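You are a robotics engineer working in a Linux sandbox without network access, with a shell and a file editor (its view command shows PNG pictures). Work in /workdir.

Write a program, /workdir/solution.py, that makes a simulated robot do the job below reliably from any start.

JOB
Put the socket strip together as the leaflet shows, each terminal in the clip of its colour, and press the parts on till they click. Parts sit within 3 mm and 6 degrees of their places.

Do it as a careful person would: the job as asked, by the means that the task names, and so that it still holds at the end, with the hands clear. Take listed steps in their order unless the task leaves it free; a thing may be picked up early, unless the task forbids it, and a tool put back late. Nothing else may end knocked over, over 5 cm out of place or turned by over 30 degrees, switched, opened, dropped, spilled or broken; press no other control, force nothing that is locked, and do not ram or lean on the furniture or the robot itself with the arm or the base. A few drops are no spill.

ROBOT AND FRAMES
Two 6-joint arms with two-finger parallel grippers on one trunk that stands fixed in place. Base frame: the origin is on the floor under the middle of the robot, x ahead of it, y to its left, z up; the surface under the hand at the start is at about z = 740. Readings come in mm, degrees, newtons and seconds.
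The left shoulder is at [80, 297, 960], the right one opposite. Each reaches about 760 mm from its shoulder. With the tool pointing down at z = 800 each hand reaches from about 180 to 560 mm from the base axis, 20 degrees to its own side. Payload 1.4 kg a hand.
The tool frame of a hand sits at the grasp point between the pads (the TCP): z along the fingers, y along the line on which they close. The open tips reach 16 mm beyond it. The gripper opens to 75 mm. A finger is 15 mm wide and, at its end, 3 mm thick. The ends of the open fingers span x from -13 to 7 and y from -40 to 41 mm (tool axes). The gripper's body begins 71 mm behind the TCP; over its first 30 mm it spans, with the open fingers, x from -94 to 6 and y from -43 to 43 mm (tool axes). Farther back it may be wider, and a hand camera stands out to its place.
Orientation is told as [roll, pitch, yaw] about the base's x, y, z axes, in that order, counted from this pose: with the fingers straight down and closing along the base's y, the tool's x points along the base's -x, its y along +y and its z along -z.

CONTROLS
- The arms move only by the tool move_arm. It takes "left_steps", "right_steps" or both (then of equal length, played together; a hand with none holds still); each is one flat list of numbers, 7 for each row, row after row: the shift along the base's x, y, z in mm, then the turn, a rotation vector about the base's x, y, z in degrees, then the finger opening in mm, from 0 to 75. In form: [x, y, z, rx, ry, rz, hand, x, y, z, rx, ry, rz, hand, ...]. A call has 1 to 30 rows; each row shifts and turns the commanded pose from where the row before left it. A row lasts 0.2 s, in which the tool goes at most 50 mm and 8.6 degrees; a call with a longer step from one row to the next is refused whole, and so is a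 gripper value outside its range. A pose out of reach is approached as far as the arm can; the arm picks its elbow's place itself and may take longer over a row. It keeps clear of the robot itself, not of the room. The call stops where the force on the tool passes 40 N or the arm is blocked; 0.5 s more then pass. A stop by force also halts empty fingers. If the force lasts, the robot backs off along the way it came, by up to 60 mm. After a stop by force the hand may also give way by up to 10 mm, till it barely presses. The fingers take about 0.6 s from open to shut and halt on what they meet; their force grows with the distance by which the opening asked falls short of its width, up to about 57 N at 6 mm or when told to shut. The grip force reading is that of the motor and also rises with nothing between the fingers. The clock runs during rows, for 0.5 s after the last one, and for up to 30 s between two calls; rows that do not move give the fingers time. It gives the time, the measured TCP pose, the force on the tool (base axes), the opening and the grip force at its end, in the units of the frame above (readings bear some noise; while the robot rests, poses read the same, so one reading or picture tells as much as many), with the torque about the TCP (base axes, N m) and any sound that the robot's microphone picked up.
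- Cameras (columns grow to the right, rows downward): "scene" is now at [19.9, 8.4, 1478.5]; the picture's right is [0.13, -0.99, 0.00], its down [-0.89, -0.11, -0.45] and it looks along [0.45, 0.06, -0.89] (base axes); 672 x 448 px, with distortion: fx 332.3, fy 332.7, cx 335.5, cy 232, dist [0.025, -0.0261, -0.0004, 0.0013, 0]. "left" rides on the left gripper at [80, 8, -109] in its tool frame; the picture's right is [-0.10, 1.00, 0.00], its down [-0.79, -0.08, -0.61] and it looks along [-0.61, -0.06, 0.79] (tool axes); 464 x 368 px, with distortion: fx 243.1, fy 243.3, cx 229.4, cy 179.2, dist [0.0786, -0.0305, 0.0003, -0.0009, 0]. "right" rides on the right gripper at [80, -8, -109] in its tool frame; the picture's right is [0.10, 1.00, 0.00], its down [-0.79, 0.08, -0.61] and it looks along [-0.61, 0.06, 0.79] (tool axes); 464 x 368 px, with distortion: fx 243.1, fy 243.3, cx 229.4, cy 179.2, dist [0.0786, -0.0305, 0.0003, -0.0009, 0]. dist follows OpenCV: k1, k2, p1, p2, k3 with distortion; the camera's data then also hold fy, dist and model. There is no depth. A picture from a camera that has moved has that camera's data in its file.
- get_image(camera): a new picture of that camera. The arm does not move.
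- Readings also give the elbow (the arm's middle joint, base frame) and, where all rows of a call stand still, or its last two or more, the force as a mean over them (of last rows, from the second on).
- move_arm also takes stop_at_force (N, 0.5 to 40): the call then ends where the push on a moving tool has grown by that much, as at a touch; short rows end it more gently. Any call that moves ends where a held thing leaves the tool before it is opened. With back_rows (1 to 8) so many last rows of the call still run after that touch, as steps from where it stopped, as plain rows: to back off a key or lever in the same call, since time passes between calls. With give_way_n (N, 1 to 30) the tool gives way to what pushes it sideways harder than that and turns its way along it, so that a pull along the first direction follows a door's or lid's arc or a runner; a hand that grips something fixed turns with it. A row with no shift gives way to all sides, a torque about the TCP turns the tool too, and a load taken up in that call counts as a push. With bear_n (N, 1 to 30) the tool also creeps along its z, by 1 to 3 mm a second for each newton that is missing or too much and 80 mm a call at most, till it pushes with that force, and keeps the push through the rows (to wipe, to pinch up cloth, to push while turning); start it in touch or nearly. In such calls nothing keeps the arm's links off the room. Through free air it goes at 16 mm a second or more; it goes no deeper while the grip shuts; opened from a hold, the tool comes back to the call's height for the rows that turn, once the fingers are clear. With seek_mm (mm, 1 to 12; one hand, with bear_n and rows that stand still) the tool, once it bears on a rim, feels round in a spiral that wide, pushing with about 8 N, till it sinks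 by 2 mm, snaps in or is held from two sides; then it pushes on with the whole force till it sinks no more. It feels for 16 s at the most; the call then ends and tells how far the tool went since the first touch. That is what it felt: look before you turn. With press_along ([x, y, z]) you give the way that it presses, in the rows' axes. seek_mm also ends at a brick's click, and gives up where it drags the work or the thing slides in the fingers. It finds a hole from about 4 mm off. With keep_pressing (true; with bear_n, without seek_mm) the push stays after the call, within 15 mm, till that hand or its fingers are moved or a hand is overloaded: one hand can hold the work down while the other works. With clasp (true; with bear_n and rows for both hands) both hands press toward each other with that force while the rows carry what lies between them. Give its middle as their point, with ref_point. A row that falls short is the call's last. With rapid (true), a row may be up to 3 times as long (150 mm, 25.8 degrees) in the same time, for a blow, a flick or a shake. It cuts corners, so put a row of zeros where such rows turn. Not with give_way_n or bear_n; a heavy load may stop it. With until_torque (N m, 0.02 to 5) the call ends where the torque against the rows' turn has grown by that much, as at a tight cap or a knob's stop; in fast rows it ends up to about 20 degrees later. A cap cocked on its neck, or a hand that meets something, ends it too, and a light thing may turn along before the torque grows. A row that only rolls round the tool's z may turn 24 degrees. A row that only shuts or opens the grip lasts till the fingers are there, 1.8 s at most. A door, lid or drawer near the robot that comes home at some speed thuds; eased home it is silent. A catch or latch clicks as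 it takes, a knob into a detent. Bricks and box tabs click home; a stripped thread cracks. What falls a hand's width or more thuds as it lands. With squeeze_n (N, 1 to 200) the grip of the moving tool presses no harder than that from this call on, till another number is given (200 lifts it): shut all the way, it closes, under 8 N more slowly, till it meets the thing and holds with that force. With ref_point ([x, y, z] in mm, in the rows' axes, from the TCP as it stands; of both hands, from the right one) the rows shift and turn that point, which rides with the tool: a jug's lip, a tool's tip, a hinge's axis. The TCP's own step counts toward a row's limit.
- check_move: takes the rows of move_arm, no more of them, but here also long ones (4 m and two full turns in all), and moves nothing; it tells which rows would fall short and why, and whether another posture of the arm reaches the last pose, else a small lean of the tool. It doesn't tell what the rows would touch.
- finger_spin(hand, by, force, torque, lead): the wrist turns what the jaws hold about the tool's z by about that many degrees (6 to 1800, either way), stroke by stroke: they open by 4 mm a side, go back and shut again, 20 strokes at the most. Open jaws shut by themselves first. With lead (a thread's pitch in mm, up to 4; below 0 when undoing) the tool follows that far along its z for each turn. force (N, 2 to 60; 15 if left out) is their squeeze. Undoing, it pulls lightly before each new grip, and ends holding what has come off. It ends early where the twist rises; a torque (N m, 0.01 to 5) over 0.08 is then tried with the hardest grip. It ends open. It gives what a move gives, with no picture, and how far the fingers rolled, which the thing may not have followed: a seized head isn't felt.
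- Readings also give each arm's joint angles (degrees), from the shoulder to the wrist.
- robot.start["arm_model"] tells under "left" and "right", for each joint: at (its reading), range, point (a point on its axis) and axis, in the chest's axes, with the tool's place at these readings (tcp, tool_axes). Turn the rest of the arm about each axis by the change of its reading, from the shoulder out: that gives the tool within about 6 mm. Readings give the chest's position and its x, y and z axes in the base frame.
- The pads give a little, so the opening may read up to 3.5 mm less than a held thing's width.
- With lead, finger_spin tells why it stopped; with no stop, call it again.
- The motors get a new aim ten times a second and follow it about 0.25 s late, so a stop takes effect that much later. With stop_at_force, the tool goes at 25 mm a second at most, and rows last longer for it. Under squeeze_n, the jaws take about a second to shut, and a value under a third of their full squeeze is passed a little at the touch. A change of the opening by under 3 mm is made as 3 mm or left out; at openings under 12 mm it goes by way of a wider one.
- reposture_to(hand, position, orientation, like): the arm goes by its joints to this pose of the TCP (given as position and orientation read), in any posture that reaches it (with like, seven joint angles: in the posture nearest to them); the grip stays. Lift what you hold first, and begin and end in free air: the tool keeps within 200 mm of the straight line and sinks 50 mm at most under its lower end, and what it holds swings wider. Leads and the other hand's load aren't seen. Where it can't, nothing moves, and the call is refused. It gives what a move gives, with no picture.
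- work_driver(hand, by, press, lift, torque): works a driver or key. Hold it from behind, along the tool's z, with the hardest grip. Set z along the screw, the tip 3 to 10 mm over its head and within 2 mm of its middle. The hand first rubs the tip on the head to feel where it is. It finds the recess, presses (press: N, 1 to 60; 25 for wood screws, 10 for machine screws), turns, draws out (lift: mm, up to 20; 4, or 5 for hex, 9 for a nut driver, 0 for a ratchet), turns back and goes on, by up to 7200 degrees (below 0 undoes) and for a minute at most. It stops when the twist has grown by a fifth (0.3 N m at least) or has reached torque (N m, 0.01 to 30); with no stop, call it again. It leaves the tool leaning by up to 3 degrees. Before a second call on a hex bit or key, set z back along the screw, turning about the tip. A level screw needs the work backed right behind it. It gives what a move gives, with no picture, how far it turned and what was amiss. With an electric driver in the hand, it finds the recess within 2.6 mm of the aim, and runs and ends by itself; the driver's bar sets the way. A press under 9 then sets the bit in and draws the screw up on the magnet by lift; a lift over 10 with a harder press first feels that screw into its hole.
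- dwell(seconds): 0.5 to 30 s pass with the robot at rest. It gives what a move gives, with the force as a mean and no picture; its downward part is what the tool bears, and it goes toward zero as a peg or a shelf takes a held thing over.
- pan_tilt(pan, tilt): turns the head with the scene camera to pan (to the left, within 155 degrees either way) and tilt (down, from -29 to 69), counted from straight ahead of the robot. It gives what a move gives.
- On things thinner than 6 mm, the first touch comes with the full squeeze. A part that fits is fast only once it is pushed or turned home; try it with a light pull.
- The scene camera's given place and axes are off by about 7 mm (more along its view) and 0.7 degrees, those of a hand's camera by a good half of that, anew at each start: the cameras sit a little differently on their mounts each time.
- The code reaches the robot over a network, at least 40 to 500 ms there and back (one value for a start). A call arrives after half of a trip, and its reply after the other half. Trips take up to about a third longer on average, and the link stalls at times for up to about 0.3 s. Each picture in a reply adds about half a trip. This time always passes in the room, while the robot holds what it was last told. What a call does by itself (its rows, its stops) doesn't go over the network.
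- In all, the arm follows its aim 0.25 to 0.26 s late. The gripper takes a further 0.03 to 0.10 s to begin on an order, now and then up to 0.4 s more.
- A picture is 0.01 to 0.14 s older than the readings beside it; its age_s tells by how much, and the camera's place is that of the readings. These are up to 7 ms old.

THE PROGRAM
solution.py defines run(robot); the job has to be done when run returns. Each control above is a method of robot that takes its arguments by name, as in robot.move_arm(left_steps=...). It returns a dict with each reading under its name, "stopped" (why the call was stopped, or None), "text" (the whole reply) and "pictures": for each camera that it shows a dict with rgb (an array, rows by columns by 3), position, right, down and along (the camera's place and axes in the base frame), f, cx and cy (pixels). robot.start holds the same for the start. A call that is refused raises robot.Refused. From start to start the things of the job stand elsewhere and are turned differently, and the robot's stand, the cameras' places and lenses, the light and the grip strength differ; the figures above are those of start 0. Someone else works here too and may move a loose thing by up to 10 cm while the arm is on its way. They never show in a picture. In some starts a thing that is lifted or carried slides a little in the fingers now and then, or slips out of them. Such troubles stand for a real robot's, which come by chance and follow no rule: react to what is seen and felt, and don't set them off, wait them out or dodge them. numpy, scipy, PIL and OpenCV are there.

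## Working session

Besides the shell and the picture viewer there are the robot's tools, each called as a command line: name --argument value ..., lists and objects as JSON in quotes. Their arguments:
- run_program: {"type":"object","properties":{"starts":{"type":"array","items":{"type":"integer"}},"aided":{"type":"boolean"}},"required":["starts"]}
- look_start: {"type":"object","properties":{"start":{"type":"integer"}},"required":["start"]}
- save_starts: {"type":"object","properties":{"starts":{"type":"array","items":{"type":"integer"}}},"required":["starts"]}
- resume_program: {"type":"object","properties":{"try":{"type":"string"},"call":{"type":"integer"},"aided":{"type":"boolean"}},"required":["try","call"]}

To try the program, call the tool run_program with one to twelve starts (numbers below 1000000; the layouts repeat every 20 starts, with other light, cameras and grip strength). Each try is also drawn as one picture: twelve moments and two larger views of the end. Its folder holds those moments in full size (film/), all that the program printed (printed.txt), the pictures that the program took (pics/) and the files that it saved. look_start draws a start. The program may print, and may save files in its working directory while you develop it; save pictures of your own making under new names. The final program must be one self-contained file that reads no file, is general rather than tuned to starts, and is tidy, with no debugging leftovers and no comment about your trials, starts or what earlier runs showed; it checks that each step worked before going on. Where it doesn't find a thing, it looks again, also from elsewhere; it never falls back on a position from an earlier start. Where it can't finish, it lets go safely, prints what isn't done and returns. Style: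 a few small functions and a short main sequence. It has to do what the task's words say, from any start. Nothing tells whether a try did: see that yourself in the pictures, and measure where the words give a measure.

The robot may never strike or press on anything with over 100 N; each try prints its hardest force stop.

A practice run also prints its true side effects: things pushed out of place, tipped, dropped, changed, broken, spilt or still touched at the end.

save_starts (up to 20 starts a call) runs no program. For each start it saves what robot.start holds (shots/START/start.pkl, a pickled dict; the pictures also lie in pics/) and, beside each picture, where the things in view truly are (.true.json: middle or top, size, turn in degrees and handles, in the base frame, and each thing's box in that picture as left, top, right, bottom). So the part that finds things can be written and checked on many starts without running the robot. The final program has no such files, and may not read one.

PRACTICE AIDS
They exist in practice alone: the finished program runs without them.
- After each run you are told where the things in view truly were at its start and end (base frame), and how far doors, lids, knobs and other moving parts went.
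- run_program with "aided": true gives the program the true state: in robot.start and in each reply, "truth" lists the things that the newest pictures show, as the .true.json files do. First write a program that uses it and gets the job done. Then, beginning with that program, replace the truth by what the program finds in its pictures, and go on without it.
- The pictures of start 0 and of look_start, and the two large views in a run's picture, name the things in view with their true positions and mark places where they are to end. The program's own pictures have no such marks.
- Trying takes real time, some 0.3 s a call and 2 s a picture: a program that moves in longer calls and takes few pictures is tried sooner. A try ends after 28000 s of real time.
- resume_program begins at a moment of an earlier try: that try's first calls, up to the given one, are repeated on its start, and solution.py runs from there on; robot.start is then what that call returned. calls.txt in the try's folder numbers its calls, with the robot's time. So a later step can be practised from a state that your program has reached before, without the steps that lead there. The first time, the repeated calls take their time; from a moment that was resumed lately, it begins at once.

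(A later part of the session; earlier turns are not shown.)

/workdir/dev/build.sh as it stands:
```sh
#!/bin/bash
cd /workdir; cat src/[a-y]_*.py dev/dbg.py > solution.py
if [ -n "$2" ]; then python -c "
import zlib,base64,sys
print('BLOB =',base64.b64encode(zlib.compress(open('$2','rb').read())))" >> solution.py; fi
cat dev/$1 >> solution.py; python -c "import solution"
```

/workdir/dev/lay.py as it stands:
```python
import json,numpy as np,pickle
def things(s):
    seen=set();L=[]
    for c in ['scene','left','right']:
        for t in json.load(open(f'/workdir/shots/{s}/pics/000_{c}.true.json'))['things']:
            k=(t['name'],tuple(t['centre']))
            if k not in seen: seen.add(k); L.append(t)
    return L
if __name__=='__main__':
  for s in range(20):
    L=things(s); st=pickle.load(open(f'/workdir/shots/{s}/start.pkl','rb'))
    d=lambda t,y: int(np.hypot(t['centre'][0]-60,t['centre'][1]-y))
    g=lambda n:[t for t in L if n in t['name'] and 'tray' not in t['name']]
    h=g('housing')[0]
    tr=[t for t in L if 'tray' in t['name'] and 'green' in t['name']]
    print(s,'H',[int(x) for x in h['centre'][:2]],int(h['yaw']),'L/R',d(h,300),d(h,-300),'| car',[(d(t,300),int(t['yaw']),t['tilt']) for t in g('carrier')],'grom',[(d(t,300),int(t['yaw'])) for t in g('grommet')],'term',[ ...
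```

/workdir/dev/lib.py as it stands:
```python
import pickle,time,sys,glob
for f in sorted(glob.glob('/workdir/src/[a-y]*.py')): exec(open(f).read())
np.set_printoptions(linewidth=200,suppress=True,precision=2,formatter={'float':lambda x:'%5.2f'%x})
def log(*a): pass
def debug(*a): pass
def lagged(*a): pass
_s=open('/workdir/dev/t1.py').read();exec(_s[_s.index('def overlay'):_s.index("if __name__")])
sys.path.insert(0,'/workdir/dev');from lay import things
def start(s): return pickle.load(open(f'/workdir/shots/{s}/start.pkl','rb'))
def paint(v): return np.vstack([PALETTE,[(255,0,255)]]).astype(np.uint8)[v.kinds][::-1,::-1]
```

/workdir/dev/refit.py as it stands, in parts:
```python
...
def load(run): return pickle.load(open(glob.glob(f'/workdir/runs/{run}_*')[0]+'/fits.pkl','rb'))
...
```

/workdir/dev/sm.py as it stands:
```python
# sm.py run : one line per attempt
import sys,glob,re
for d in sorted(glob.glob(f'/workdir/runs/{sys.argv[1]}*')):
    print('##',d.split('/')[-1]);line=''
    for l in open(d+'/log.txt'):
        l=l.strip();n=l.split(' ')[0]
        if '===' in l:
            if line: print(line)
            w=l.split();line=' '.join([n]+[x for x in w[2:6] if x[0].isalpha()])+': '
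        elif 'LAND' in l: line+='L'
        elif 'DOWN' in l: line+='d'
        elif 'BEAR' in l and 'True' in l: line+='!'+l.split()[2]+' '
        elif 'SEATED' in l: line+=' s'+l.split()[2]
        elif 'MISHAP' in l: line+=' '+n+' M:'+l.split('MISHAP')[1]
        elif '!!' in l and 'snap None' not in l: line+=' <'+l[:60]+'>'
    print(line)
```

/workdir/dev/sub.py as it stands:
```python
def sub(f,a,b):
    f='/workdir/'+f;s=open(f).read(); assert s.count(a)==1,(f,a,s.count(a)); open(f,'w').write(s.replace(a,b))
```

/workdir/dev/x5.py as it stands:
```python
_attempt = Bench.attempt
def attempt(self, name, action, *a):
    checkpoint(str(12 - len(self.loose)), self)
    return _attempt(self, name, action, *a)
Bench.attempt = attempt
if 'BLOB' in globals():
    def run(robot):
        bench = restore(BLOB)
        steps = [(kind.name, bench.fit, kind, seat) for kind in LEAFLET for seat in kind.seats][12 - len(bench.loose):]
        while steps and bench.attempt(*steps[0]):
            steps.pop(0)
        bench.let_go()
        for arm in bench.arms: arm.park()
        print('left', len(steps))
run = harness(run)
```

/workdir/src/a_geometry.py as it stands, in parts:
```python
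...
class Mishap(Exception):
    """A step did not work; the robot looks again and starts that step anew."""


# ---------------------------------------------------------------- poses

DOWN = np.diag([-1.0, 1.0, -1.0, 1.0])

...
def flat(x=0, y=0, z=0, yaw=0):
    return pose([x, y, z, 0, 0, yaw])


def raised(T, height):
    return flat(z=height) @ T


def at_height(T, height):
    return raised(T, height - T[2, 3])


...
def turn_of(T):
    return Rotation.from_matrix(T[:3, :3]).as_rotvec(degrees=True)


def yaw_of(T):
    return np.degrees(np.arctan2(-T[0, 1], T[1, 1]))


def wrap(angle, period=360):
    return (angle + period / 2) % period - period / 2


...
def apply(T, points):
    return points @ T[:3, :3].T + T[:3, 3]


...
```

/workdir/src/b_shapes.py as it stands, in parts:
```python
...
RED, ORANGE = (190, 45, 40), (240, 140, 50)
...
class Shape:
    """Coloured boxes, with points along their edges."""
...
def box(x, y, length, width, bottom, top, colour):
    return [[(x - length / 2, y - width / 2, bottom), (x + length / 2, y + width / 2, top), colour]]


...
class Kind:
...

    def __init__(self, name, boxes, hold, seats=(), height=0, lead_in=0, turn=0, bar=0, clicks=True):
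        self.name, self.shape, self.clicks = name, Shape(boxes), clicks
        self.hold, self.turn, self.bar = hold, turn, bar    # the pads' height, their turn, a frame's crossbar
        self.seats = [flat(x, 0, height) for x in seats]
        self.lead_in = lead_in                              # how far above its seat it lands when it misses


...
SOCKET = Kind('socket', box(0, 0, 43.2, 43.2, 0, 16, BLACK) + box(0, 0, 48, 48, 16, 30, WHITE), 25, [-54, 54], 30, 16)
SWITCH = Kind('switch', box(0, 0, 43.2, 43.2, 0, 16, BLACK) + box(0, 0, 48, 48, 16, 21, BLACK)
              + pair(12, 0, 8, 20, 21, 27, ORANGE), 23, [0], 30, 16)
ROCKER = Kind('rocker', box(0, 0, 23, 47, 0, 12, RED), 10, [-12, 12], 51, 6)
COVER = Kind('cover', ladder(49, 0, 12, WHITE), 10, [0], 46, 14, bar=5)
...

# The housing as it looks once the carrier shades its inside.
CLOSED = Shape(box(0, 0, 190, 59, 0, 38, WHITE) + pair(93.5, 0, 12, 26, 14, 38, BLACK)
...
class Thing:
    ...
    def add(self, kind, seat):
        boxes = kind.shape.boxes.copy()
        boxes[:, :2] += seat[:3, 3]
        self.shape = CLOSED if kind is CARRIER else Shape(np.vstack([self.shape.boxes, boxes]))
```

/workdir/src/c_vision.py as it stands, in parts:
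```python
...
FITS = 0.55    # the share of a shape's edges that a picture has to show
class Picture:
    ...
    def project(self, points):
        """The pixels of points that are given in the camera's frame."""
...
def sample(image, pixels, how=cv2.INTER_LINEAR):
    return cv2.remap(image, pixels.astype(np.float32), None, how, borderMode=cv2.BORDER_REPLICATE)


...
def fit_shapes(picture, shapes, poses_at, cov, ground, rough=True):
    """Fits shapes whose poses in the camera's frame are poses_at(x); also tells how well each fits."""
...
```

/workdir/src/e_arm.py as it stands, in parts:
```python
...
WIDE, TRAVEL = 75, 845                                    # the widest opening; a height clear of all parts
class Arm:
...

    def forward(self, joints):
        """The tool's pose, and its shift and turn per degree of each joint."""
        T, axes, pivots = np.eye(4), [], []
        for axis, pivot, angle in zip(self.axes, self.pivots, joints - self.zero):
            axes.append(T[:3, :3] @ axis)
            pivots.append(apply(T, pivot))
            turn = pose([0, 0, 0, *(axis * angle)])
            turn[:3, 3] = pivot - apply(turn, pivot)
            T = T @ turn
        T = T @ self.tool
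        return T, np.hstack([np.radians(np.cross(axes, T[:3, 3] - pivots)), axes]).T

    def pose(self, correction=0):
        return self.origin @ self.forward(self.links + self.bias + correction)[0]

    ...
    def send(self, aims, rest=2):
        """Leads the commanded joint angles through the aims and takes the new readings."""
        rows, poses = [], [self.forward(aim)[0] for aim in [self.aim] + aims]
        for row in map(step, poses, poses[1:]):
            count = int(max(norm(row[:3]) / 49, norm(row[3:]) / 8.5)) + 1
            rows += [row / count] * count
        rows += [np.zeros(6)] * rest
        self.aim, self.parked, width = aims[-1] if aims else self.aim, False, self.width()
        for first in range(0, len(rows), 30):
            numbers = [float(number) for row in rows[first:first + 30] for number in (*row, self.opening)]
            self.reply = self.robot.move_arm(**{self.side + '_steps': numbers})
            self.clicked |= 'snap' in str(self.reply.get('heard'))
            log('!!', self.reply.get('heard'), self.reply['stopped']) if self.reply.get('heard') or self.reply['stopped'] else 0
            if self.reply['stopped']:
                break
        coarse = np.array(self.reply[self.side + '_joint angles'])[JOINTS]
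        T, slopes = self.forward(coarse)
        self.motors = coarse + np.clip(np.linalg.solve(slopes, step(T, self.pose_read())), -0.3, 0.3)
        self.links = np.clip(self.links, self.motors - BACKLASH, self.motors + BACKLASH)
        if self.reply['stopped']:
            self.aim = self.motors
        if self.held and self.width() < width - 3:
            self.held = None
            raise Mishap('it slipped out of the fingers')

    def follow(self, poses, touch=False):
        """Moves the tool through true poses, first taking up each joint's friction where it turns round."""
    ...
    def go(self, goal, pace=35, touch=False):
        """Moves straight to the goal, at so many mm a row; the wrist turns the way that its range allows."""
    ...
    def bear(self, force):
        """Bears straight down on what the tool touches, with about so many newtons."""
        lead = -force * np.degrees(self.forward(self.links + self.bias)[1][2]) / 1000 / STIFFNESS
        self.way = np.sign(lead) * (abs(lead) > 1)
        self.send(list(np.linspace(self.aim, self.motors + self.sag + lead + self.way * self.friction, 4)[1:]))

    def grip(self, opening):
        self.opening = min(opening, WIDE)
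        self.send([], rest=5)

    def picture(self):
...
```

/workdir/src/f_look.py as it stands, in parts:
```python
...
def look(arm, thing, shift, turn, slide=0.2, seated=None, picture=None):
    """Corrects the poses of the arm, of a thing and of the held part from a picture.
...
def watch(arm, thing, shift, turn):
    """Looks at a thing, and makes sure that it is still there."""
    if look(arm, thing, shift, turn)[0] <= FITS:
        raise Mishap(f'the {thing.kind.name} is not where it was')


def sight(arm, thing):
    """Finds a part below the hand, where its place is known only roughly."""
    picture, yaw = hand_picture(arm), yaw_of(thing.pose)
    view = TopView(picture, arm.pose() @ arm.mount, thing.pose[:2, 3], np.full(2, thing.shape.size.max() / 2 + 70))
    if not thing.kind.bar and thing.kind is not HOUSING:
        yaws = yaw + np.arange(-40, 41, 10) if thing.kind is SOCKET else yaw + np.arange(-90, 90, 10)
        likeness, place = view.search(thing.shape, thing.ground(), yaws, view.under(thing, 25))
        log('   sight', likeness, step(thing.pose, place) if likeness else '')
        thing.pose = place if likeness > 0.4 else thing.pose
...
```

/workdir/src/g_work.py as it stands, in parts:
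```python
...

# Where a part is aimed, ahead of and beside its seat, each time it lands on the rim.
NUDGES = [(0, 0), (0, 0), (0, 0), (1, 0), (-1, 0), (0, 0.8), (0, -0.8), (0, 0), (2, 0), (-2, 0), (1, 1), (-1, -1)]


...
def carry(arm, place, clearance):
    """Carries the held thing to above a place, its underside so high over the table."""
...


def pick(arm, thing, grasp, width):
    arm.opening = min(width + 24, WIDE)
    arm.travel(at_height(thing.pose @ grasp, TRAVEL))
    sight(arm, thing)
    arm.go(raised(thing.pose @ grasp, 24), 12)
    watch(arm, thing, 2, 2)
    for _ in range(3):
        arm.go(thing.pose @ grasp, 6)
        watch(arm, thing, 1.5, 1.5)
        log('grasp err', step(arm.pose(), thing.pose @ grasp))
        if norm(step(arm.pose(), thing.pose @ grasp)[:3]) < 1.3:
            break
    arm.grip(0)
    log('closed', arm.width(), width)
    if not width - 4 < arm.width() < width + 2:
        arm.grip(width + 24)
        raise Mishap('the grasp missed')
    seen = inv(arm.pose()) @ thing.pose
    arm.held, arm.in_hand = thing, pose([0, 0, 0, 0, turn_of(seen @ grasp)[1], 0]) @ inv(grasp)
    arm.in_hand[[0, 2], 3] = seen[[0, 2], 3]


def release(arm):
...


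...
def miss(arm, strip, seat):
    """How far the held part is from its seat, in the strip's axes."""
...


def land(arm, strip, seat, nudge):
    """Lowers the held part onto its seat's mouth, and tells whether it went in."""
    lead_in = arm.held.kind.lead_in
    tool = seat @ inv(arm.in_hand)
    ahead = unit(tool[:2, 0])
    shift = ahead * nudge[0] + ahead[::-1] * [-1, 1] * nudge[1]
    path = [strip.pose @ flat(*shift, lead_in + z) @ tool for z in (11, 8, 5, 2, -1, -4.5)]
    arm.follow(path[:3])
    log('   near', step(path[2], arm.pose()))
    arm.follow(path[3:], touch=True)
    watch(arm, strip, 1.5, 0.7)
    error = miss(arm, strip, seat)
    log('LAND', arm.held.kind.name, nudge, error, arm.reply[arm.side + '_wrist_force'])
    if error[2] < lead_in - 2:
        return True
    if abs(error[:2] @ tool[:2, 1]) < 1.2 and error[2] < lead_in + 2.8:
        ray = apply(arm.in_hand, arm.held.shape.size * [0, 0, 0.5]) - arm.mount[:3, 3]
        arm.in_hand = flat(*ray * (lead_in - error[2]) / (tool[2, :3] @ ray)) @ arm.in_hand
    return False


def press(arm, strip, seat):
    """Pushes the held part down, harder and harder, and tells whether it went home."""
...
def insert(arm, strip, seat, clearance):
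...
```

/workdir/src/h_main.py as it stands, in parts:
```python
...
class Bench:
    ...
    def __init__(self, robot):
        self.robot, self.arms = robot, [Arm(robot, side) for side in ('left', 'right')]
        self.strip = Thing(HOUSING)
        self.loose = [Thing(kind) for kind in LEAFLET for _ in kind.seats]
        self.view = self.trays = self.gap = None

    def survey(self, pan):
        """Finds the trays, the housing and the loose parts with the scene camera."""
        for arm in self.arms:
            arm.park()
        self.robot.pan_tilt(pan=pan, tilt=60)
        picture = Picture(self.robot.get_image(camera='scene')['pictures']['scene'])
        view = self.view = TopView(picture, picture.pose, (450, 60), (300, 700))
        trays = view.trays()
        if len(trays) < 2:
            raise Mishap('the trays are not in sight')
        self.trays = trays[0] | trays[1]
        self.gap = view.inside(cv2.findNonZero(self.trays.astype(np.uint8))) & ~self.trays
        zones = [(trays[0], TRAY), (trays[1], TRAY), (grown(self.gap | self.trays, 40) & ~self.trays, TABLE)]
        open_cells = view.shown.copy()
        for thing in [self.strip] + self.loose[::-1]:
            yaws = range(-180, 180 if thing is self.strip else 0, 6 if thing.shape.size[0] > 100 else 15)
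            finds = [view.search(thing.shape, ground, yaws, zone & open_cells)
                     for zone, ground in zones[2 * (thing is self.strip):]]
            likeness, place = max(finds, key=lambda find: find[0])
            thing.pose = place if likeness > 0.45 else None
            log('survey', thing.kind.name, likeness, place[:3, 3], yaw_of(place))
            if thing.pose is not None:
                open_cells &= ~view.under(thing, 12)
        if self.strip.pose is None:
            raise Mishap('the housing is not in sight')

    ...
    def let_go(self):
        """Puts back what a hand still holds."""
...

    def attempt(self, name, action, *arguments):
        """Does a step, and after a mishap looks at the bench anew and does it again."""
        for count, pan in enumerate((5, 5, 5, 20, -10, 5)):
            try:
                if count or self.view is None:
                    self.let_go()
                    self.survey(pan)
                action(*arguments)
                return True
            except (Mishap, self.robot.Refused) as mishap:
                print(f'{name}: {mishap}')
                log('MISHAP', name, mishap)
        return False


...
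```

```bash
cd /workdir && python - <<'E'
import pickle,numpy as np
np.set_printoptions(linewidth=200,suppress=True,precision=1)
C=pickle.load(open('runs/018_start14/calls.pkl','rb'))
for n,name,kw,o in C:
    if (783<=n<=793 or 638<=n<=644 or 772<=n<=776) and name=='move_arm':
        r=np.array(kw['right_steps']).reshape(-1,7)
        ex=[l for l in o['text'].split('\n') if not l.startswith(('time','left_','right_','chest','head','left joints','right joints'))]
        print(n,'cmd',r[:,:6].sum(0),'pos',o['right_position'],o['right_orientation'],'F',o['right_wrist_force'],o['right_wrist_torque'],o['right_gripper_width'],ex)
E
```

```text
638 cmd [ -9.1 -10.7 -15.9  -2.4   2.2  -0. ] pos [363.7, 66.7, 813.9] [3.0, -17.9, 86.8] F [-0.8, -1.0, 16.7] [-0.03, 0.06, -0.03] 46.2 []
639 cmd [ -8.8 -11.  -14.9  -2.4   2.1  -0. ] pos [363.2, 66.7, 812.7] [3.3, -17.9, 86.7] F [-0.1, -0.7, 20.7] [-0.07, 0.1, -0.03] 46.2 []
640 cmd [ -9.3 -10.5 -14.   -2.2   2.1  -0. ] pos [360.8, 64.8, 809.5] [3.7, -17.4, 86.7] F [0.0, -1.5, 26.2] [-0.03, 0.16, -0.03] 46.2 []
641 cmd [ -8.5  -9.3 -11.8  -1.8   1.6   0.2] pos [359.2, 64.2, 804.9] [4.5, -17.3, 86.5] F [0.7, -0.3, 28.2] [-0.06, 0.08, -0.01] 46.2 []
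642 cmd [ 54.5  65.6  92.   15.1 -12.   -0.1] pos [363.2, 67.6, 811.4] [3.4, -18.2, 86.6] F [-0.9, -1.2, 4.9] [-0.07, -0.24, -0.06] 46.2 ['heard: snap', 'stops so far: 1, the hardest at 40 N', 'stopped in row 2 (right hand): the force on the tool passed its limit at 40 N (the readings are from after the stop); the commanded pose is now the measured one']
644 cmd [0. 0. 0. 0. 0. 0.] pos [362.8, 67.6, 811.9] [3.6, -18.2, 86.5] F [0.6, 0.7, 3.5] [-0.04, -0.12, 0.0] 52.4 ['stops so far: 1, the hardest at 40 N']
772 cmd [ -8.9  -8.7 -13.9  -2.2   2.1   0.1] pos [360.3, 38.7, 813.0] [3.2, -17.2, 85.9] F [-0.3, -1.3, 23.1] [-0.05, 0.09, 0.05] 46.2 ['stops so far: 1, the hardest at 40 N']
773 cmd [ -8.3  -9.3 -13.2  -2.1   2.   -0. ] pos [358.2, 36.6, 807.6] [4.1, -16.2, 85.7] F [0.0, -0.4, 26.8] [0.02, -0.1, 0.0] 46.2 ['stops so far: 1, the hardest at 40 N']
774 cmd [ -6.2  -6.8 -13.7  -1.7   1.6   0.2] pos [361.5, 40.0, 816.4] [3.6, -16.9, 85.8] F [-1.3, -0.3, 5.5] [0.03, -0.04, -0.01] 46.2 ['stops so far: 2, the hardest at 40 N', 'stopped in row 5 (right hand): the arm was blocked; the commanded pose is now the measured one']
775 cmd [ 7.1  7.5 14.3  1.7 -1.7 -0.3] pos [361.8, 40.9, 817.5] [3.5, -17.0, 85.8] F [-3.2, -2.8, -0.4] [0.02, 0.0, -0.01] 46.2 ['stops so far: 2, the hardest at 40 N']
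783 cmd [ 0.5  0.6 -4.6 -0.   0.  -0. ] pos [361.8, 39.9, 816.6] [2.7, -17.8, 86.2] F [-0.4, -0.2, 5.7] [-0.1, 0.1, -0.05] 46.2 ['stops so far: 2, the hardest at 40 N']
784 cmd [-20.5 -17.8 -24.   -4.9   4.6  -0.2] pos [360.8, 39.7, 815.2] [2.9, -17.6, 86.3] F [-2.8, -1.7, 12.4] [-0.05, 0.01, -0.03] 46.2 ['stops so far: 2, the hardest at 40 N']
785 cmd [-11.6 -11.7 -14.6  -2.8   2.7   0.2] pos [359.9, 39.5, 814.0] [3.1, -17.4, 86.3] F [-1.9, -1.1, 17.4] [-0.01, 0.06, -0.04] 46.2 ['stops so far: 2, the hardest at 40 N']
786 cmd [ -9.   -9.1 -13.8  -2.2   2.    0.1] pos [358.8, 39.8, 813.1] [3.4, -17.0, 86.3] F [-0.7, -1.3, 22.6] [-0.06, 0.1, 0.02] 46.2 ['stops so far: 2, the hardest at 40 N']
787 cmd [ -8.8  -8.3 -12.9  -2.2   2.    0.1] pos [356.8, 38.2, 808.8] [4.2, -16.1, 86.2] F [0.5, -1.0, 27.5] [0.02, 0.06, 0.05] 46.2 ['stops so far: 2, the hardest at 40 N']
788 cmd [ -6.3  -6.5 -12.7  -1.7   1.6   0.2] pos [355.8, 37.6, 806.0] [4.9, -15.5, 86.0] F [-1.8, -2.4, 30.5] [0.09, 0.02, 0.06] 46.2 ['stops so far: 2, the hardest at 40 N']
789 cmd [ 51.6  57.1  87.2  12.7 -11.3  -0.2] pos [403.2, 86.4, 873.9] [-4.9, -26.4, 89.1] F [1.8, 1.7, -2.3] [-0.05, 0.06, 0.02] 46.2 ['stops so far: 2, the hardest at 40 N']
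791 cmd [ 45.8  49.5  90.3  11.5 -10.6  -0. ] pos [455.6, 141.2, 993.3] [-21.9, -40.0, 98.3] F [-5.1, -5.3, -2.1] [0.05, -0.06, -0.02] 46.2 ['stops so far: 2, the hardest at 40 N']
792 cmd [-47.2 -52.1 -76.  -11.3  10.8  -1.4] pos [488.3, 175.3, 1078.3] [-38.5, -47.8, 109.8] F [-1.9, -2.3, -0.4] [0.05, -0.05, -0.05] 46.2 ['right hand out of reach, approached as far as the arm can: row 3 (row 3: the arm is stretched; short by 28.0 mm and 4.0 degrees)', 'stops so far: 2, the hardest at 40 N']
793 cmd [0. 0. 0. 0. 0. 0.] pos [486.8, 173.7, 1074.6] [-37.3, -47.4, 109.0] F [-2.0, -2.3, -0.1] [0.07, -0.03, -0.04] 46.2 ['stops so far: 2, the hardest at 40 N']
```

```bash
cd /workdir && python - <<'E'
import sys;sys.path.insert(0,'dev')
from lay import things
seen=set()
for t in things(0):
    if t['name'] not in seen: seen.add(t['name']); print({k:v for k,v in t.items() if k not in('box',)})
E
grep -n "=== fit rocker" -A12 runs/018_start5/log.txt | grep " fit [0-9]" | head -8 | cut -c1-180; python dev/ld.py 018_start5 537 800 | cut -c1-150 | awk 'NR<8 || /HOME/'
```

```text
{'name': 'socket housing', 'centre': [400.0, 121.0, 759.0], 'size': [190.0, 59.0, 38.0], 'yaw': -65.0, 'tilt': 0, 'foot_top_z': [740.0, 778.0]}
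{'name': 'cable grommet', 'centre': [358.0, 449.0, 756.0], 'size': [12.0, 26.0, 24.0], 'yaw': -80.0, 'tilt': 0, 'foot_top_z': [744.0, 768.0]}
{'name': 'brown terminal', 'centre': [309.0, 323.0, 752.0], 'size': [18.0, 28.0, 17.0], 'yaw': -80.0, 'tilt': 0, 'foot_top_z': [744.0, 761.0]}
{'name': 'green terminal', 'centre': [285.0, 461.0, 752.0], 'size': [18.0, 28.0, 17.0], 'yaw': -80.0, 'tilt': 0, 'foot_top_z': [744.0, 761.0]}
{'name': 'blue terminal', 'centre': [297.0, 392.0, 752.0], 'size': [18.0, 28.0, 17.0], 'yaw': -80.0, 'tilt': 0, 'foot_top_z': [744.0, 761.0]}
{'name': 'carrier frame', 'centre': [469.0, 422.0, 751.0], 'size': [190.0, 59.0, 14.0], 'yaw': -80.0, 'tilt': 0, 'foot_top_z': [744.0, 758.0]}
{'name': 'socket module', 'centre': [376.0, -86.0, 759.0], 'size': [48.0, 48.0, 30.0], 'yaw': -93.0, 'tilt': 0, 'foot_top_z': [744.0, 774.0]}
{'name': 'switch module', 'centre': [371.0, -166.0, 757.0], 'size': [48.0, 48.0, 27.0], 'yaw': -93.0, 'tilt': 0, 'foot_top_z': [744.0, 771.0]}
{'name': 'switch rocker', 'centre': [294.0, -121.0, 750.0], 'size': [23.0, 47.0, 12.0], 'yaw': -93.0, 'tilt': 0, 'foot_top_z': [744.0, 756.0]}
{'name': 'cover frame', 'centre': [466.0, -171.0, 750.0], 'size': [190.0, 59.0, 12.0], 'yaw': -93.0, 'tilt': 0, 'foot_top_z': [744.0, 756.0]}
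{'name': 'green module tray', 'centre': [391.0, -167.0, 746.0], 'size': [260.0, 300.0, 13.0], 'yaw': -93.0, 'tilt': 0, 'foot_top_z': [740.0, 753.0]}
{'name': 'green terminal tray', 'centre': [395.0, 410.0, 746.0], 'size': [260.0, 300.0, 13.0], 'yaw': -80.0, 'tilt': 0, 'foot_top_z': [740.0, 753.0]}
{'name': 'socket leaflet', 'centre': [680.0, 110.0, 873.0], 'size': [420.0, 193.0, 265.0], 'yaw': -90.0, 'tilt': 0, 'foot_top_z': [740.0, 1005.0]}
438-[539]    fit 177 rocker [-0.05 -0.31 -0.43  0.06 -0.01  0.05 -0.96  3.07 -0.28] score [0.77] [61.]
439-[541]    fit 178 rocker [-0.32 -0.32 -0.13  0.03 -0.    0.01 -1.17  0.16 -0.17] score [0.69] [65.]
440-[543]    fit 179 rocker [-0.24 -0.11 -0.02  0.03 -0.01 -0.01 -0.86  0.05 -0.  ] score [0.75] [64.]
442-[545]    fit 180 rocker [-0.05  0.08  0.04  0.04 -0.05 -0.05 -0.34  0.41 -0.12] score [0.64] [64.]
444-[547]    fit 181 rocker [-0.01 -0.04 -0.06  0.01 -0.04 -0.01  0.18 -0.52 -0.05] score [0.64] [64.]
447-[551]    fit 182 housing [ 0.17  0.34  0.88 -0.1  -0.02 -0.06  4.42  1.84 -0.28  0.42  0.19  0.4  -0.08  0.51  0.07] score [0.92 0.82] [216.  42.]
448-[553]    fit 183 housing [-0.03  0.12  0.08 -0.1   0.   -0.1   0.12 -0.22 -0.01 -0.02 -0.01 -0.01  0.02  0.02 -0.03] score [0.9  0.62] [208.  42.]
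527-[659]    fit 210 rocker [-0.11 -0.37 -0.38  0.07 -0.    0.08 -2.51  4.09 -0.17] score [0.69] [62.]
[537] === fit rocker right 3.00 [ -0. -15. 105.] [ -0.   -15.    89.63]
556 (0, 0)     near [  1.1   1.1   0.1] est [  0.1   0.3   3.9  -0.2] F 1.7 T[  3.0   0.8   6.0] yaw 0 tilt 1 | 184 0.90 0.76
564 HOME                                est [ -0.1   0.3   3.6  -0.2]       T[  3.0   0.8   6.0] yaw 0 tilt 1 | 185 0.92 0.82
570 (0, 0)     near [  0.5   0.9   0.8] est [  0.1   0.4   3.7  -0.1] F 2.5 T[  3.0   0.8   6.0] yaw 0 tilt 0 | 187 0.92 0.84
578 HOME                                est [ -0.0   0.4   3.6  -0.1]       T[  3.0   1.0   6.0] yaw -1 tilt 1 | 188 0.92 0.82
584 (0, 0)     near [  0.2   0.8   0.6] est [ -0.8   1.0   3.7  -0.2] F 4.4 T[  2.0   1.0   6.0] yaw -1 tilt 1 | 190 0.92 0.84
592 HOME                                est [ -0.8   1.1   3.8  -0.2]       T[  1.0   2.0   6.0] yaw -1 tilt 1 | 191 0.90 0.84
682 HOME                                est [ -0.2   1.7   3.9  -0.2]       T[  2.0   1.8   6.0] yaw 0 tilt 1 | 217 0.86 0.77
693 HOME                                est [ -2.4  -0.1  -2.0  -0.0]       T[  0.0   1.0   0.0] yaw -1 tilt 1 | 220 0.90 0.26
785 HOME                                est [ -0.2  -0.1   0.7  -0.0]       T[  0.0  -0.2   0.0] yaw 0 tilt 0 | 251 0.87 0.57
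```

```bash
cd /workdir && python dev/refit.py 018_start5 4 c160,180,320,330 177 179 180 182 184 185
```

```text
Traceback (most recent call last):
  File "/workdir/dev/refit.py", line 15, in <module>
    F=load(a[0]);sc=float(a[1]);crop=[130,100,350,340];ims=[];rng=np.random.default_rng(1)
  File "/workdir/dev/refit.py", line 4, in load
    def load(run): return pickle.load(open(glob.glob(f'/workdir/runs/{run}_*')[0]+'/fits.pkl','rb'))
                                           ~~~~~~~~~~~~~~~~~~~~~~~~~~~~~~~~~~~^^^
IndexError: list index out of range
```

View /workdir/pics/m0.png

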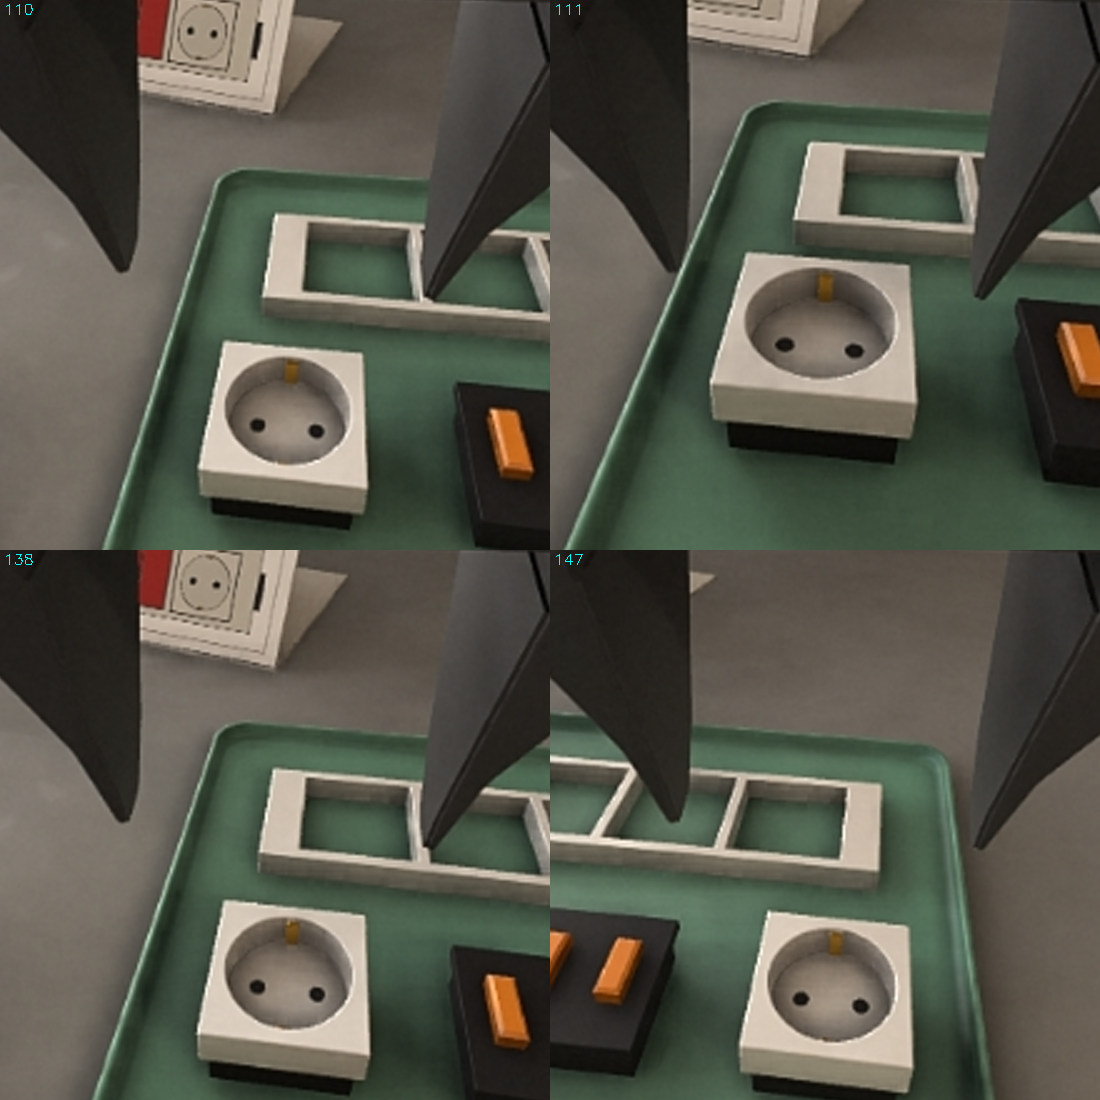

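```bash
cd /workdir && sed -i "s#runs/{run}_\*#runs/{run}*#" dev/refit.py && python dev/refit.py 018_start5 3.3 c160,180,310,320 177 179 180 182 184 185 | cut -c1-200
```

```text
177 rocker score [0.78] [61.] [0.42 0.19 0.79 0.3  0.3  0.57] mean [-0.37 -0.02 -0.73  0.02  0.04  0.01] sd [0.08 0.02 0.16 0.08 0.1  0.08]
179 rocker score [0.66] [64.] [0.5  0.14 0.46 0.29 0.3  0.69] mean [-0.34 -0.05 -0.39 -0.01 -0.15 -0.23] sd [0.1  0.01 0.1  0.07 0.16 0.06]
180 rocker score [0.66] [64.] [0.48 0.14 0.48 0.29 0.3  0.67] mean [ 0.21  0.04  0.25  0.06 -0.1  -0.21] sd [0.2  0.02 0.21 0.07 0.19 0.19]
182 housing score [0.92 0.82] [216.  42.] [0.3  0.21 0.27 0.24 0.17 0.11] mean [ 0.18 -0.01  0.12 -0.02 -0.09  0.01] sd [0.06 0.02 0.07 0.02 0.04 0.  ]
184 housing score [0.91 0.76] [188.  42.] [0.27 0.2  0.21 0.23 0.13 0.09] mean [-0.08 -0.01 -0.14 -0.   -0.02  0.  ] sd [0.02 0.09 0.02 0.1  0.01 0.01]
185 housing score [0.92 0.82] [186.  42.] [0.27 0.2  0.2  0.23 0.13 0.09] mean [-0.11 -0.07 -0.04 -0.08  0.07  0.  ] sd [0.06 0.07 0.05 0.08 0.04 0.01]
```

View /workdir/pics/m0.png

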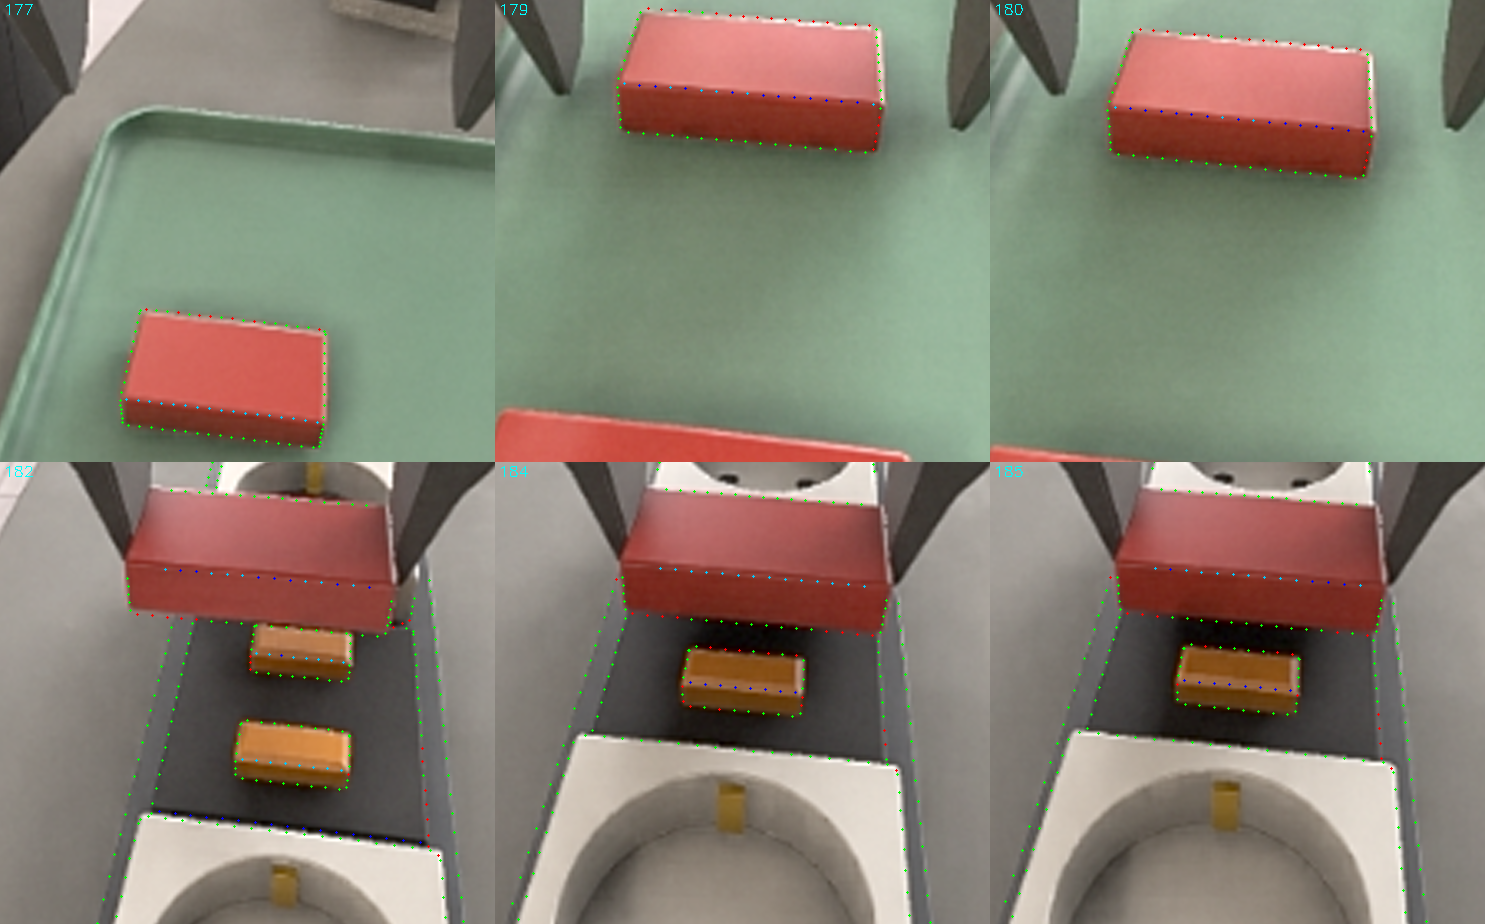

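```bash
cd /workdir && cat > dev/rk.py <<'E'
exec(open('/workdir/dev/lib.py').read())
import re
for run in ('018_start5','018_start14'):
  F=pickle.load(open(f'/workdir/runs/{run}/fits.pkl','rb'))
  idx=[i for i,f in enumerate(F) if len(f[4])==2 and f[4][1].shape[0]==1 and abs(f[4][1][0,1,1]-23.5)<.1][1::9]
  for dims in ((23,47,0,12),(22.3,46.6,.3,11.6),(22.2,46.4,.4,11.5)):
    out=[]
    for i in idx:
        n,name,d,mask,boxes,poses,g=F[i];p=Picture(d);p.mask=mask
        shapes=[Shape(boxes[0]),Shape(box(0,0,*dims,RED))]
        f=lambda x:[poses[0],poses[1]@pose(x)]
        x,cov,fo,ex=fit_shapes(p,shapes,f,np.diag([2,.3,2,.3,.5,.3])**2,g)
        out.append([x[0],x[2],fo[1]/(ex[1]+3)])
    print(run,dims,np.array(out).T)
E
python dev/rk.py
```

```text
018_start5 (23, 47, 0, 12) [[-0.91 -0.66 -1.14 -0.99 -1.13  0.93  0.97]
 [-0.16  0.20 -2.27 -1.15  1.83 -1.03 -1.06]
 [ 0.57  0.51  0.81  0.67  0.61  0.78  0.83]]
018_start5 (22.3, 46.6, 0.3, 11.6) [[ 0.24  0.14  0.02  0.80 -1.42 -0.03 -0.60]
 [ 0.76  0.50 -0.82  0.28  1.24 -0.52  0.42]
 [ 0.81  0.86  0.76  0.85  0.81  0.81  0.83]]
018_start5 (22.2, 46.4, 0.4, 11.5) [[ 0.73  0.65  0.34  1.40 -1.55 -0.37 -0.91]
 [ 1.19  0.94 -0.41  0.80  1.19 -0.33  0.62]
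 [ 0.81  0.86  0.80  0.90  0.81  0.81  0.83]]
018_start14 (23, 47, 0, 12) [[-1.13  0.08 -0.39 -0.29  0.12]
 [-0.49 -0.08 -0.36 -0.24 -0.17]
 [ 0.60  0.88  0.83  0.88  0.64]]
018_start14 (22.3, 46.6, 0.3, 11.6) [[ 0.55  0.57  0.52  0.30  1.74]
 [ 0.95 -0.22  0.21 -0.11 -1.65]
 [ 0.88  0.80  0.83  0.68  0.82]]
018_start14 (22.2, 46.4, 0.4, 11.5) [[ 1.04  0.84  0.70  0.41  1.85]
 [ 1.39 -0.02  0.24 -0.14 -0.82]
 [ 0.90  0.76  0.87  0.76  0.64]]
```

```bash
cd /workdir && python - <<'E'
exec(open('dev/sub.py').read())
sub('src/b_shapes.py',"box(0, 0, 23, 47, 0, 12, RED)","box(0, 0, 22.2, 46.5, 0.35, 11.55, RED)")
sub('src/a_geometry.py','''starts that step anew."""
''','''starts that step anew."""


class Turned(Mishap):
    """A part lies at another angle than the plan took for granted."""
''')
sub('src/e_arm.py',"""        if self.reply['stopped']:
            self.aim = self.motors
""","""        if self.reply['stopped'] or abs(self.aim - self.motors - self.sag)[1:3].max() > 4 and self.force() < 8:
            log('!! resync', self.aim - self.motors)
            self.aim = self.motors    # the robot has given up its aim
""")
sub('src/e_arm.py',"""    def forward(self, joints):""","""    def force(self):
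        return norm(self.reply[self.side + '_wrist_force'])

    def forward(self, joints):""")
sub('src/e_arm.py',"""    def grip(self, opening):""","""    def press(self, limit):
        \"\"\"Bears down harder and harder till something clicks or the limit is reached, and then lets up.\"\"\"
        for force in range(10, limit + 1, 5):
            if not self.clicked:
                self.bear(force)
                log('BEAR', force, self.reply[self.side + '_wrist_force'], self.clicked)
        self.send([])
        self.bear(0)

    def grip(self, opening):""")
sub('src/b_shapes.py',"""turn=0, bar=0, clicks=True):
        self.name, self.shape, self.clicks = name, Shape(boxes), clicks
""","""turn=0, bar=0, clicks=True):
        self.name, self.shape, self.clicks = name, Shape(boxes), clicks
        self.push = 25 if bar else 20 if clicks else 10     # the most newtons that it is pressed with
""")
sub('src/f_look.py',"""        raise Mishap(f'the {thing.kind.name} is not where it was')


def calibrate""","""        raise Mishap(f'the {thing.kind.name} is not where it was')
    if thing.kind is SOCKET:
        camera = inv(arm.pose() @ arm.mount)
        thing.pose = min((thing.pose, thing.pose @ flat(yaw=90)), key=lambda place: sample(
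            picture.rgb, picture.project(apply(camera @ place, PIN_HOLES))).sum())
        log('   holes', [sample(picture.rgb, picture.project(apply(camera @ thing.pose @ flat(yaw=y), PIN_HOLES))).mean() for y in (0, 90)])
    if abs(wrap(yaw_of(thing.pose) - yaw)) > 45:
        raise Turned(f'the {thing.kind.name} lies at another angle')


def calibrate""")
sub('src/b_shapes.py',"""# The housing as it looks""","""PIN_HOLES = np.array([[(x, y, 16) for x in (-10.5, -9.5, -8.5, 8.5, 9.5, 10.5)] for y in (-1, 0, 1)])

# The housing as it looks""")
s=open('src/g_work.py').read()
s=s[:s.index('def land(')]+'''def land(arm, strip, seat, offset):
    """Lowers the held part onto its seat's mouth, aimed off by an offset, and tells how far from home it ends."""
    def above(height):
        return strip.pose @ flat(*offset, arm.held.kind.lead_in + height) @ seat @ inv(arm.in_hand)

    arm.go(above(14), 8)
    watch(arm, strip, 2, 1)
    arm.follow([above(height) for height in (11, 8, 5, 2, -1, -4.5)], touch=True)
    watch(arm, strip, 1.5, 0.7)
    log('LAND', arm.held.kind.name, tuple(offset.round(1).tolist()), miss(arm, strip, seat), arm.reply[arm.side + '_wrist_force'])
    return miss(arm, strip, seat)


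def on_rim(arm, strip, error):
    """Where a part lies on the rim; the rim's height tells its distance better than the camera does."""
    kind, above = arm.held.kind, error[2] - arm.held.kind.lead_in
    ray = (inv(strip.pose) @ arm.pose())[:3, :3] @ (apply(arm.in_hand, np.zeros(3)) - arm.mount[:3, 3])
    return error[:2] - ray[:2] / ray[2] * np.clip(above, -2.5, 2.5) * (0 if kind.bar else 0.6)


def press_top(arm, strip, seat):
    """Lets go of a part that is all but home and presses on its top; takes it again unless it clicks."""
    part, holding, width = arm.held, arm.pose(), arm.width()
    release(arm)
    tips = holding @ flat(-6, 0, -15)
    tips[:3, 3] += apply(strip.pose @ seat, [0, 0, part.kind.hold]) - holding[:3, 3]
    arm.opening = width - 10
    arm.go(raised(tips, 16), 5)
    arm.follow([raised(tips, height) for height in range(12, -5, -4)], touch=True)
    arm.press(part.kind.push)
    log('TOP', arm.clicked)
    arm.go(raised(holding, 25), 8)
    if not arm.clicked:
        arm.grip(width + 8)
        arm.go(holding, 5)
        close_on(arm, part, width)


def push_home(arm, strip, seat):
    """Pushes the held part down, and tells whether it went home."""
    kind, start = arm.held.kind, arm.pose()
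    arm.follow([raised(start, -z) for z in np.arange(3, max(miss(arm, strip, seat)[2], 1) + 3, 3)], touch=True)
    log('DOWN', miss(arm, strip, seat), arm.reply[arm.side + '_wrist_force'])
    arm.press(kind.push)
    look(arm, strip, 2, 1, 0.5)
    log('HOME', miss(arm, strip, seat))
    nearly = miss(arm, strip, seat)[2] < 3.5
    if nearly and not arm.clicked and kind in (SOCKET, SWITCH):
        press_top(arm, strip, seat)
    return arm.clicked if kind.clicks else nearly


def insert(arm, strip, seat, clearance):
    """Puts the held part on its seat; each time it lands on the rim, it is aimed better."""
    kind, arm.clicked, offset = arm.held.kind, False, np.zeros(2)
    carry(arm, strip.pose @ seat, clearance)
    if look(arm, strip, 8, 4, 0.7)[0] <= FITS:
        raise Mishap('the housing is not where it was')
    for nudge in NUDGES:
        error = land(arm, strip, seat, offset + nudge)
        if error[2] < kind.lead_in - 2 and push_home(arm, strip, seat):
            break
        offset = np.clip(0.85 * offset - 0.45 * (on_rim(arm, strip, error) - nudge), -3, 3)
        arm.go(raised(arm.pose(), max(kind.lead_in + 4 - miss(arm, strip, seat)[2], 4)), 5, touch=True)
    else:
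        raise Mishap('it does not go in')
    if arm.held:
        release(arm)
    arm.go(at_height(arm.pose(), max(TRAVEL, arm.pose()[2, 3])), 15)
    seated = look(arm, strip, 3, 1.5, 0.5, seated=Thing(kind, flat(*seat[:3, 3])))[1]
    log('SEATED', seated)
    if not arm.clicked and seated <= FITS:
        raise Mishap('it did not stay in its place')


'''
open('src/g_work.py','w').write(s)
sub('src/g_work.py',"""# Where a part is aimed, ahead of and beside its seat, each time it lands on the rim.
NUDGES = [(0, 0), (0, 0), (0, 0), (1, 0), (-1, 0), (0, 0.8), (0, -0.8), (0, 0), (2, 0), (-2, 0), (1, 1), (-1, -1)]
""","""# Where a part is aimed, along and across the strip, in one try after another.
NUDGES = [(0, 0)] * 6 + [(1, 0), (-1, 0), (0, 1), (0, -1), (0, 0), (0, 0), (2, 0), (-2, 0), (0, 2), (0, -2)]
""")
sub('src/g_work.py',"""    arm.grip(0)
    log('closed', arm.width(), width)
    if not width - 4 < arm.width() < width + 2:
        arm.grip(width + 24)
        raise Mishap('the grasp missed')
    seen = inv(arm.pose()) @ thing.pose
    arm.held, arm.in_hand = thing, pose([0, 0, 0, 0, turn_of(seen @ grasp)[1], 0]) @ inv(grasp)
""","""    close_on(arm, thing, width)
    seen = inv(arm.pose()) @ thing.pose
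    arm.in_hand = pose([0, 0, 0, 0, turn_of(seen @ grasp)[1], 0]) @ inv(grasp)
""")
sub('src/g_work.py',"""def pick(arm""","""def close_on(arm, thing, width):
    arm.grip(0)
    log('closed', arm.width(), width)
    if not width - 4 < arm.width() < width + 2:
        arm.grip(width + 8)
        raise Mishap('the grasp missed')
    arm.held = thing


def pick(arm""")
sub('src/h_main.py',"""            yaws = range(-180, 180 if thing is self.strip else 0, 6 if thing.shape.size[0] > 100 else 15)
""","""            first, last = (-180, 180) if thing is self.strip else (-135, -45) if thing.kind is SOCKET else (-180, 0)
            yaws = range(first, last, 6 if thing.shape.size[0] > 100 else 15)
""")
sub('src/h_main.py',"""                if count or self.view is None:
                    self.let_go()
                    self.survey(pan)
                action(*arguments)
                return True
            except (Mishap, self.robot.Refused) as mishap:
""","""                if self.outdated:
                    self.let_go()
                    self.survey(pan)
                self.outdated = False
                action(*arguments)
                return True
            except (Mishap, self.robot.Refused) as mishap:
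                self.outdated = not isinstance(mishap, Turned)
""")
sub('src/h_main.py',"for count, pan in enumerate((5, 5, 5, 20, -10, 5)):","for pan in (5, 5, 5, 20, -10, 5):")
sub('src/h_main.py',"        self.view = self.trays = self.gap = None\n","        self.view = self.trays = self.gap = None\n        self.outdated = True\n")
sub('dev/sm.py',"        elif 'SEATED'","        elif 'TOP' in l: line+='T'\n        elif 'SEATED'")
E
cat > dev/holes.py <<'E'
exec(open('/workdir/dev/lib.py').read())
for run in ('018_start5','018_start14'):
  F=pickle.load(open(f'/workdir/runs/{run}/fits.pkl','rb'))
  for i,(n,name,d,mask,boxes,poses,g) in enumerate(F):
    if name=='socket':
        p=Picture(d)
        print(run,i,np.array([[sample(p.rgb,p.project(apply(poses[0]@flat(0,0,z-16,y),PIN_HOLES))).mean() for z in (12,14,16,17,18,20)] for y in (0,90)]).round().astype(int).tolist())
E
python dev/holes.py
```

```text
018_start5 110 [[154, 130, 115, 115, 115, 116], [121, 88, 42, 27, 23, 42]]
018_start5 111 [[149, 154, 138, 125, 110, 101], [108, 101, 51, 29, 22, 50]]
018_start5 112 [[116, 121, 135, 136, 134, 113], [143, 110, 59, 30, 19, 53]]
018_start5 138 [[144, 120, 113, 115, 116, 117], [122, 86, 40, 27, 23, 38]]
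018_start5 139 [[169, 172, 155, 141, 127, 116], [124, 116, 61, 35, 26, 54]]
018_start5 140 [[124, 134, 147, 147, 141, 116], [145, 108, 62, 32, 21, 55]]
018_start5 141 [[117, 123, 137, 139, 136, 116], [149, 111, 64, 32, 19, 53]]
018_start5 147 [[139, 118, 116, 117, 118, 119], [114, 78, 36, 23, 23, 47]]
018_start5 148 [[155, 152, 137, 126, 115, 107], [104, 97, 49, 25, 20, 49]]
018_start5 149 [[118, 122, 129, 129, 127, 109], [129, 98, 53, 27, 15, 50]]
018_start14 89 [[89, 78, 64, 57, 58, 59], [57, 45, 18, 8, 6, 18]]
018_start14 90 [[68, 72, 72, 71, 67, 51], [61, 50, 26, 10, 4, 25]]
018_start14 91 [[65, 64, 65, 64, 60, 52], [79, 72, 32, 11, 3, 27]]
018_start14 99 [[75, 62, 58, 59, 59, 59], [62, 41, 16, 8, 7, 17]]
018_start14 100 [[82, 81, 70, 64, 58, 54], [53, 49, 21, 10, 6, 19]]
018_start14 101 [[62, 67, 67, 65, 59, 45], [53, 45, 23, 9, 4, 21]]
018_start14 102 [[71, 75, 76, 75, 70, 53], [66, 53, 27, 11, 5, 26]]
```

```bash
cd /workdir && sed -i 's/(x, y, 16) for x in/(x, y, 17.7) for x in/' src/b_shapes.py && dev/build.sh x5.py
```

```text
(no output)
```

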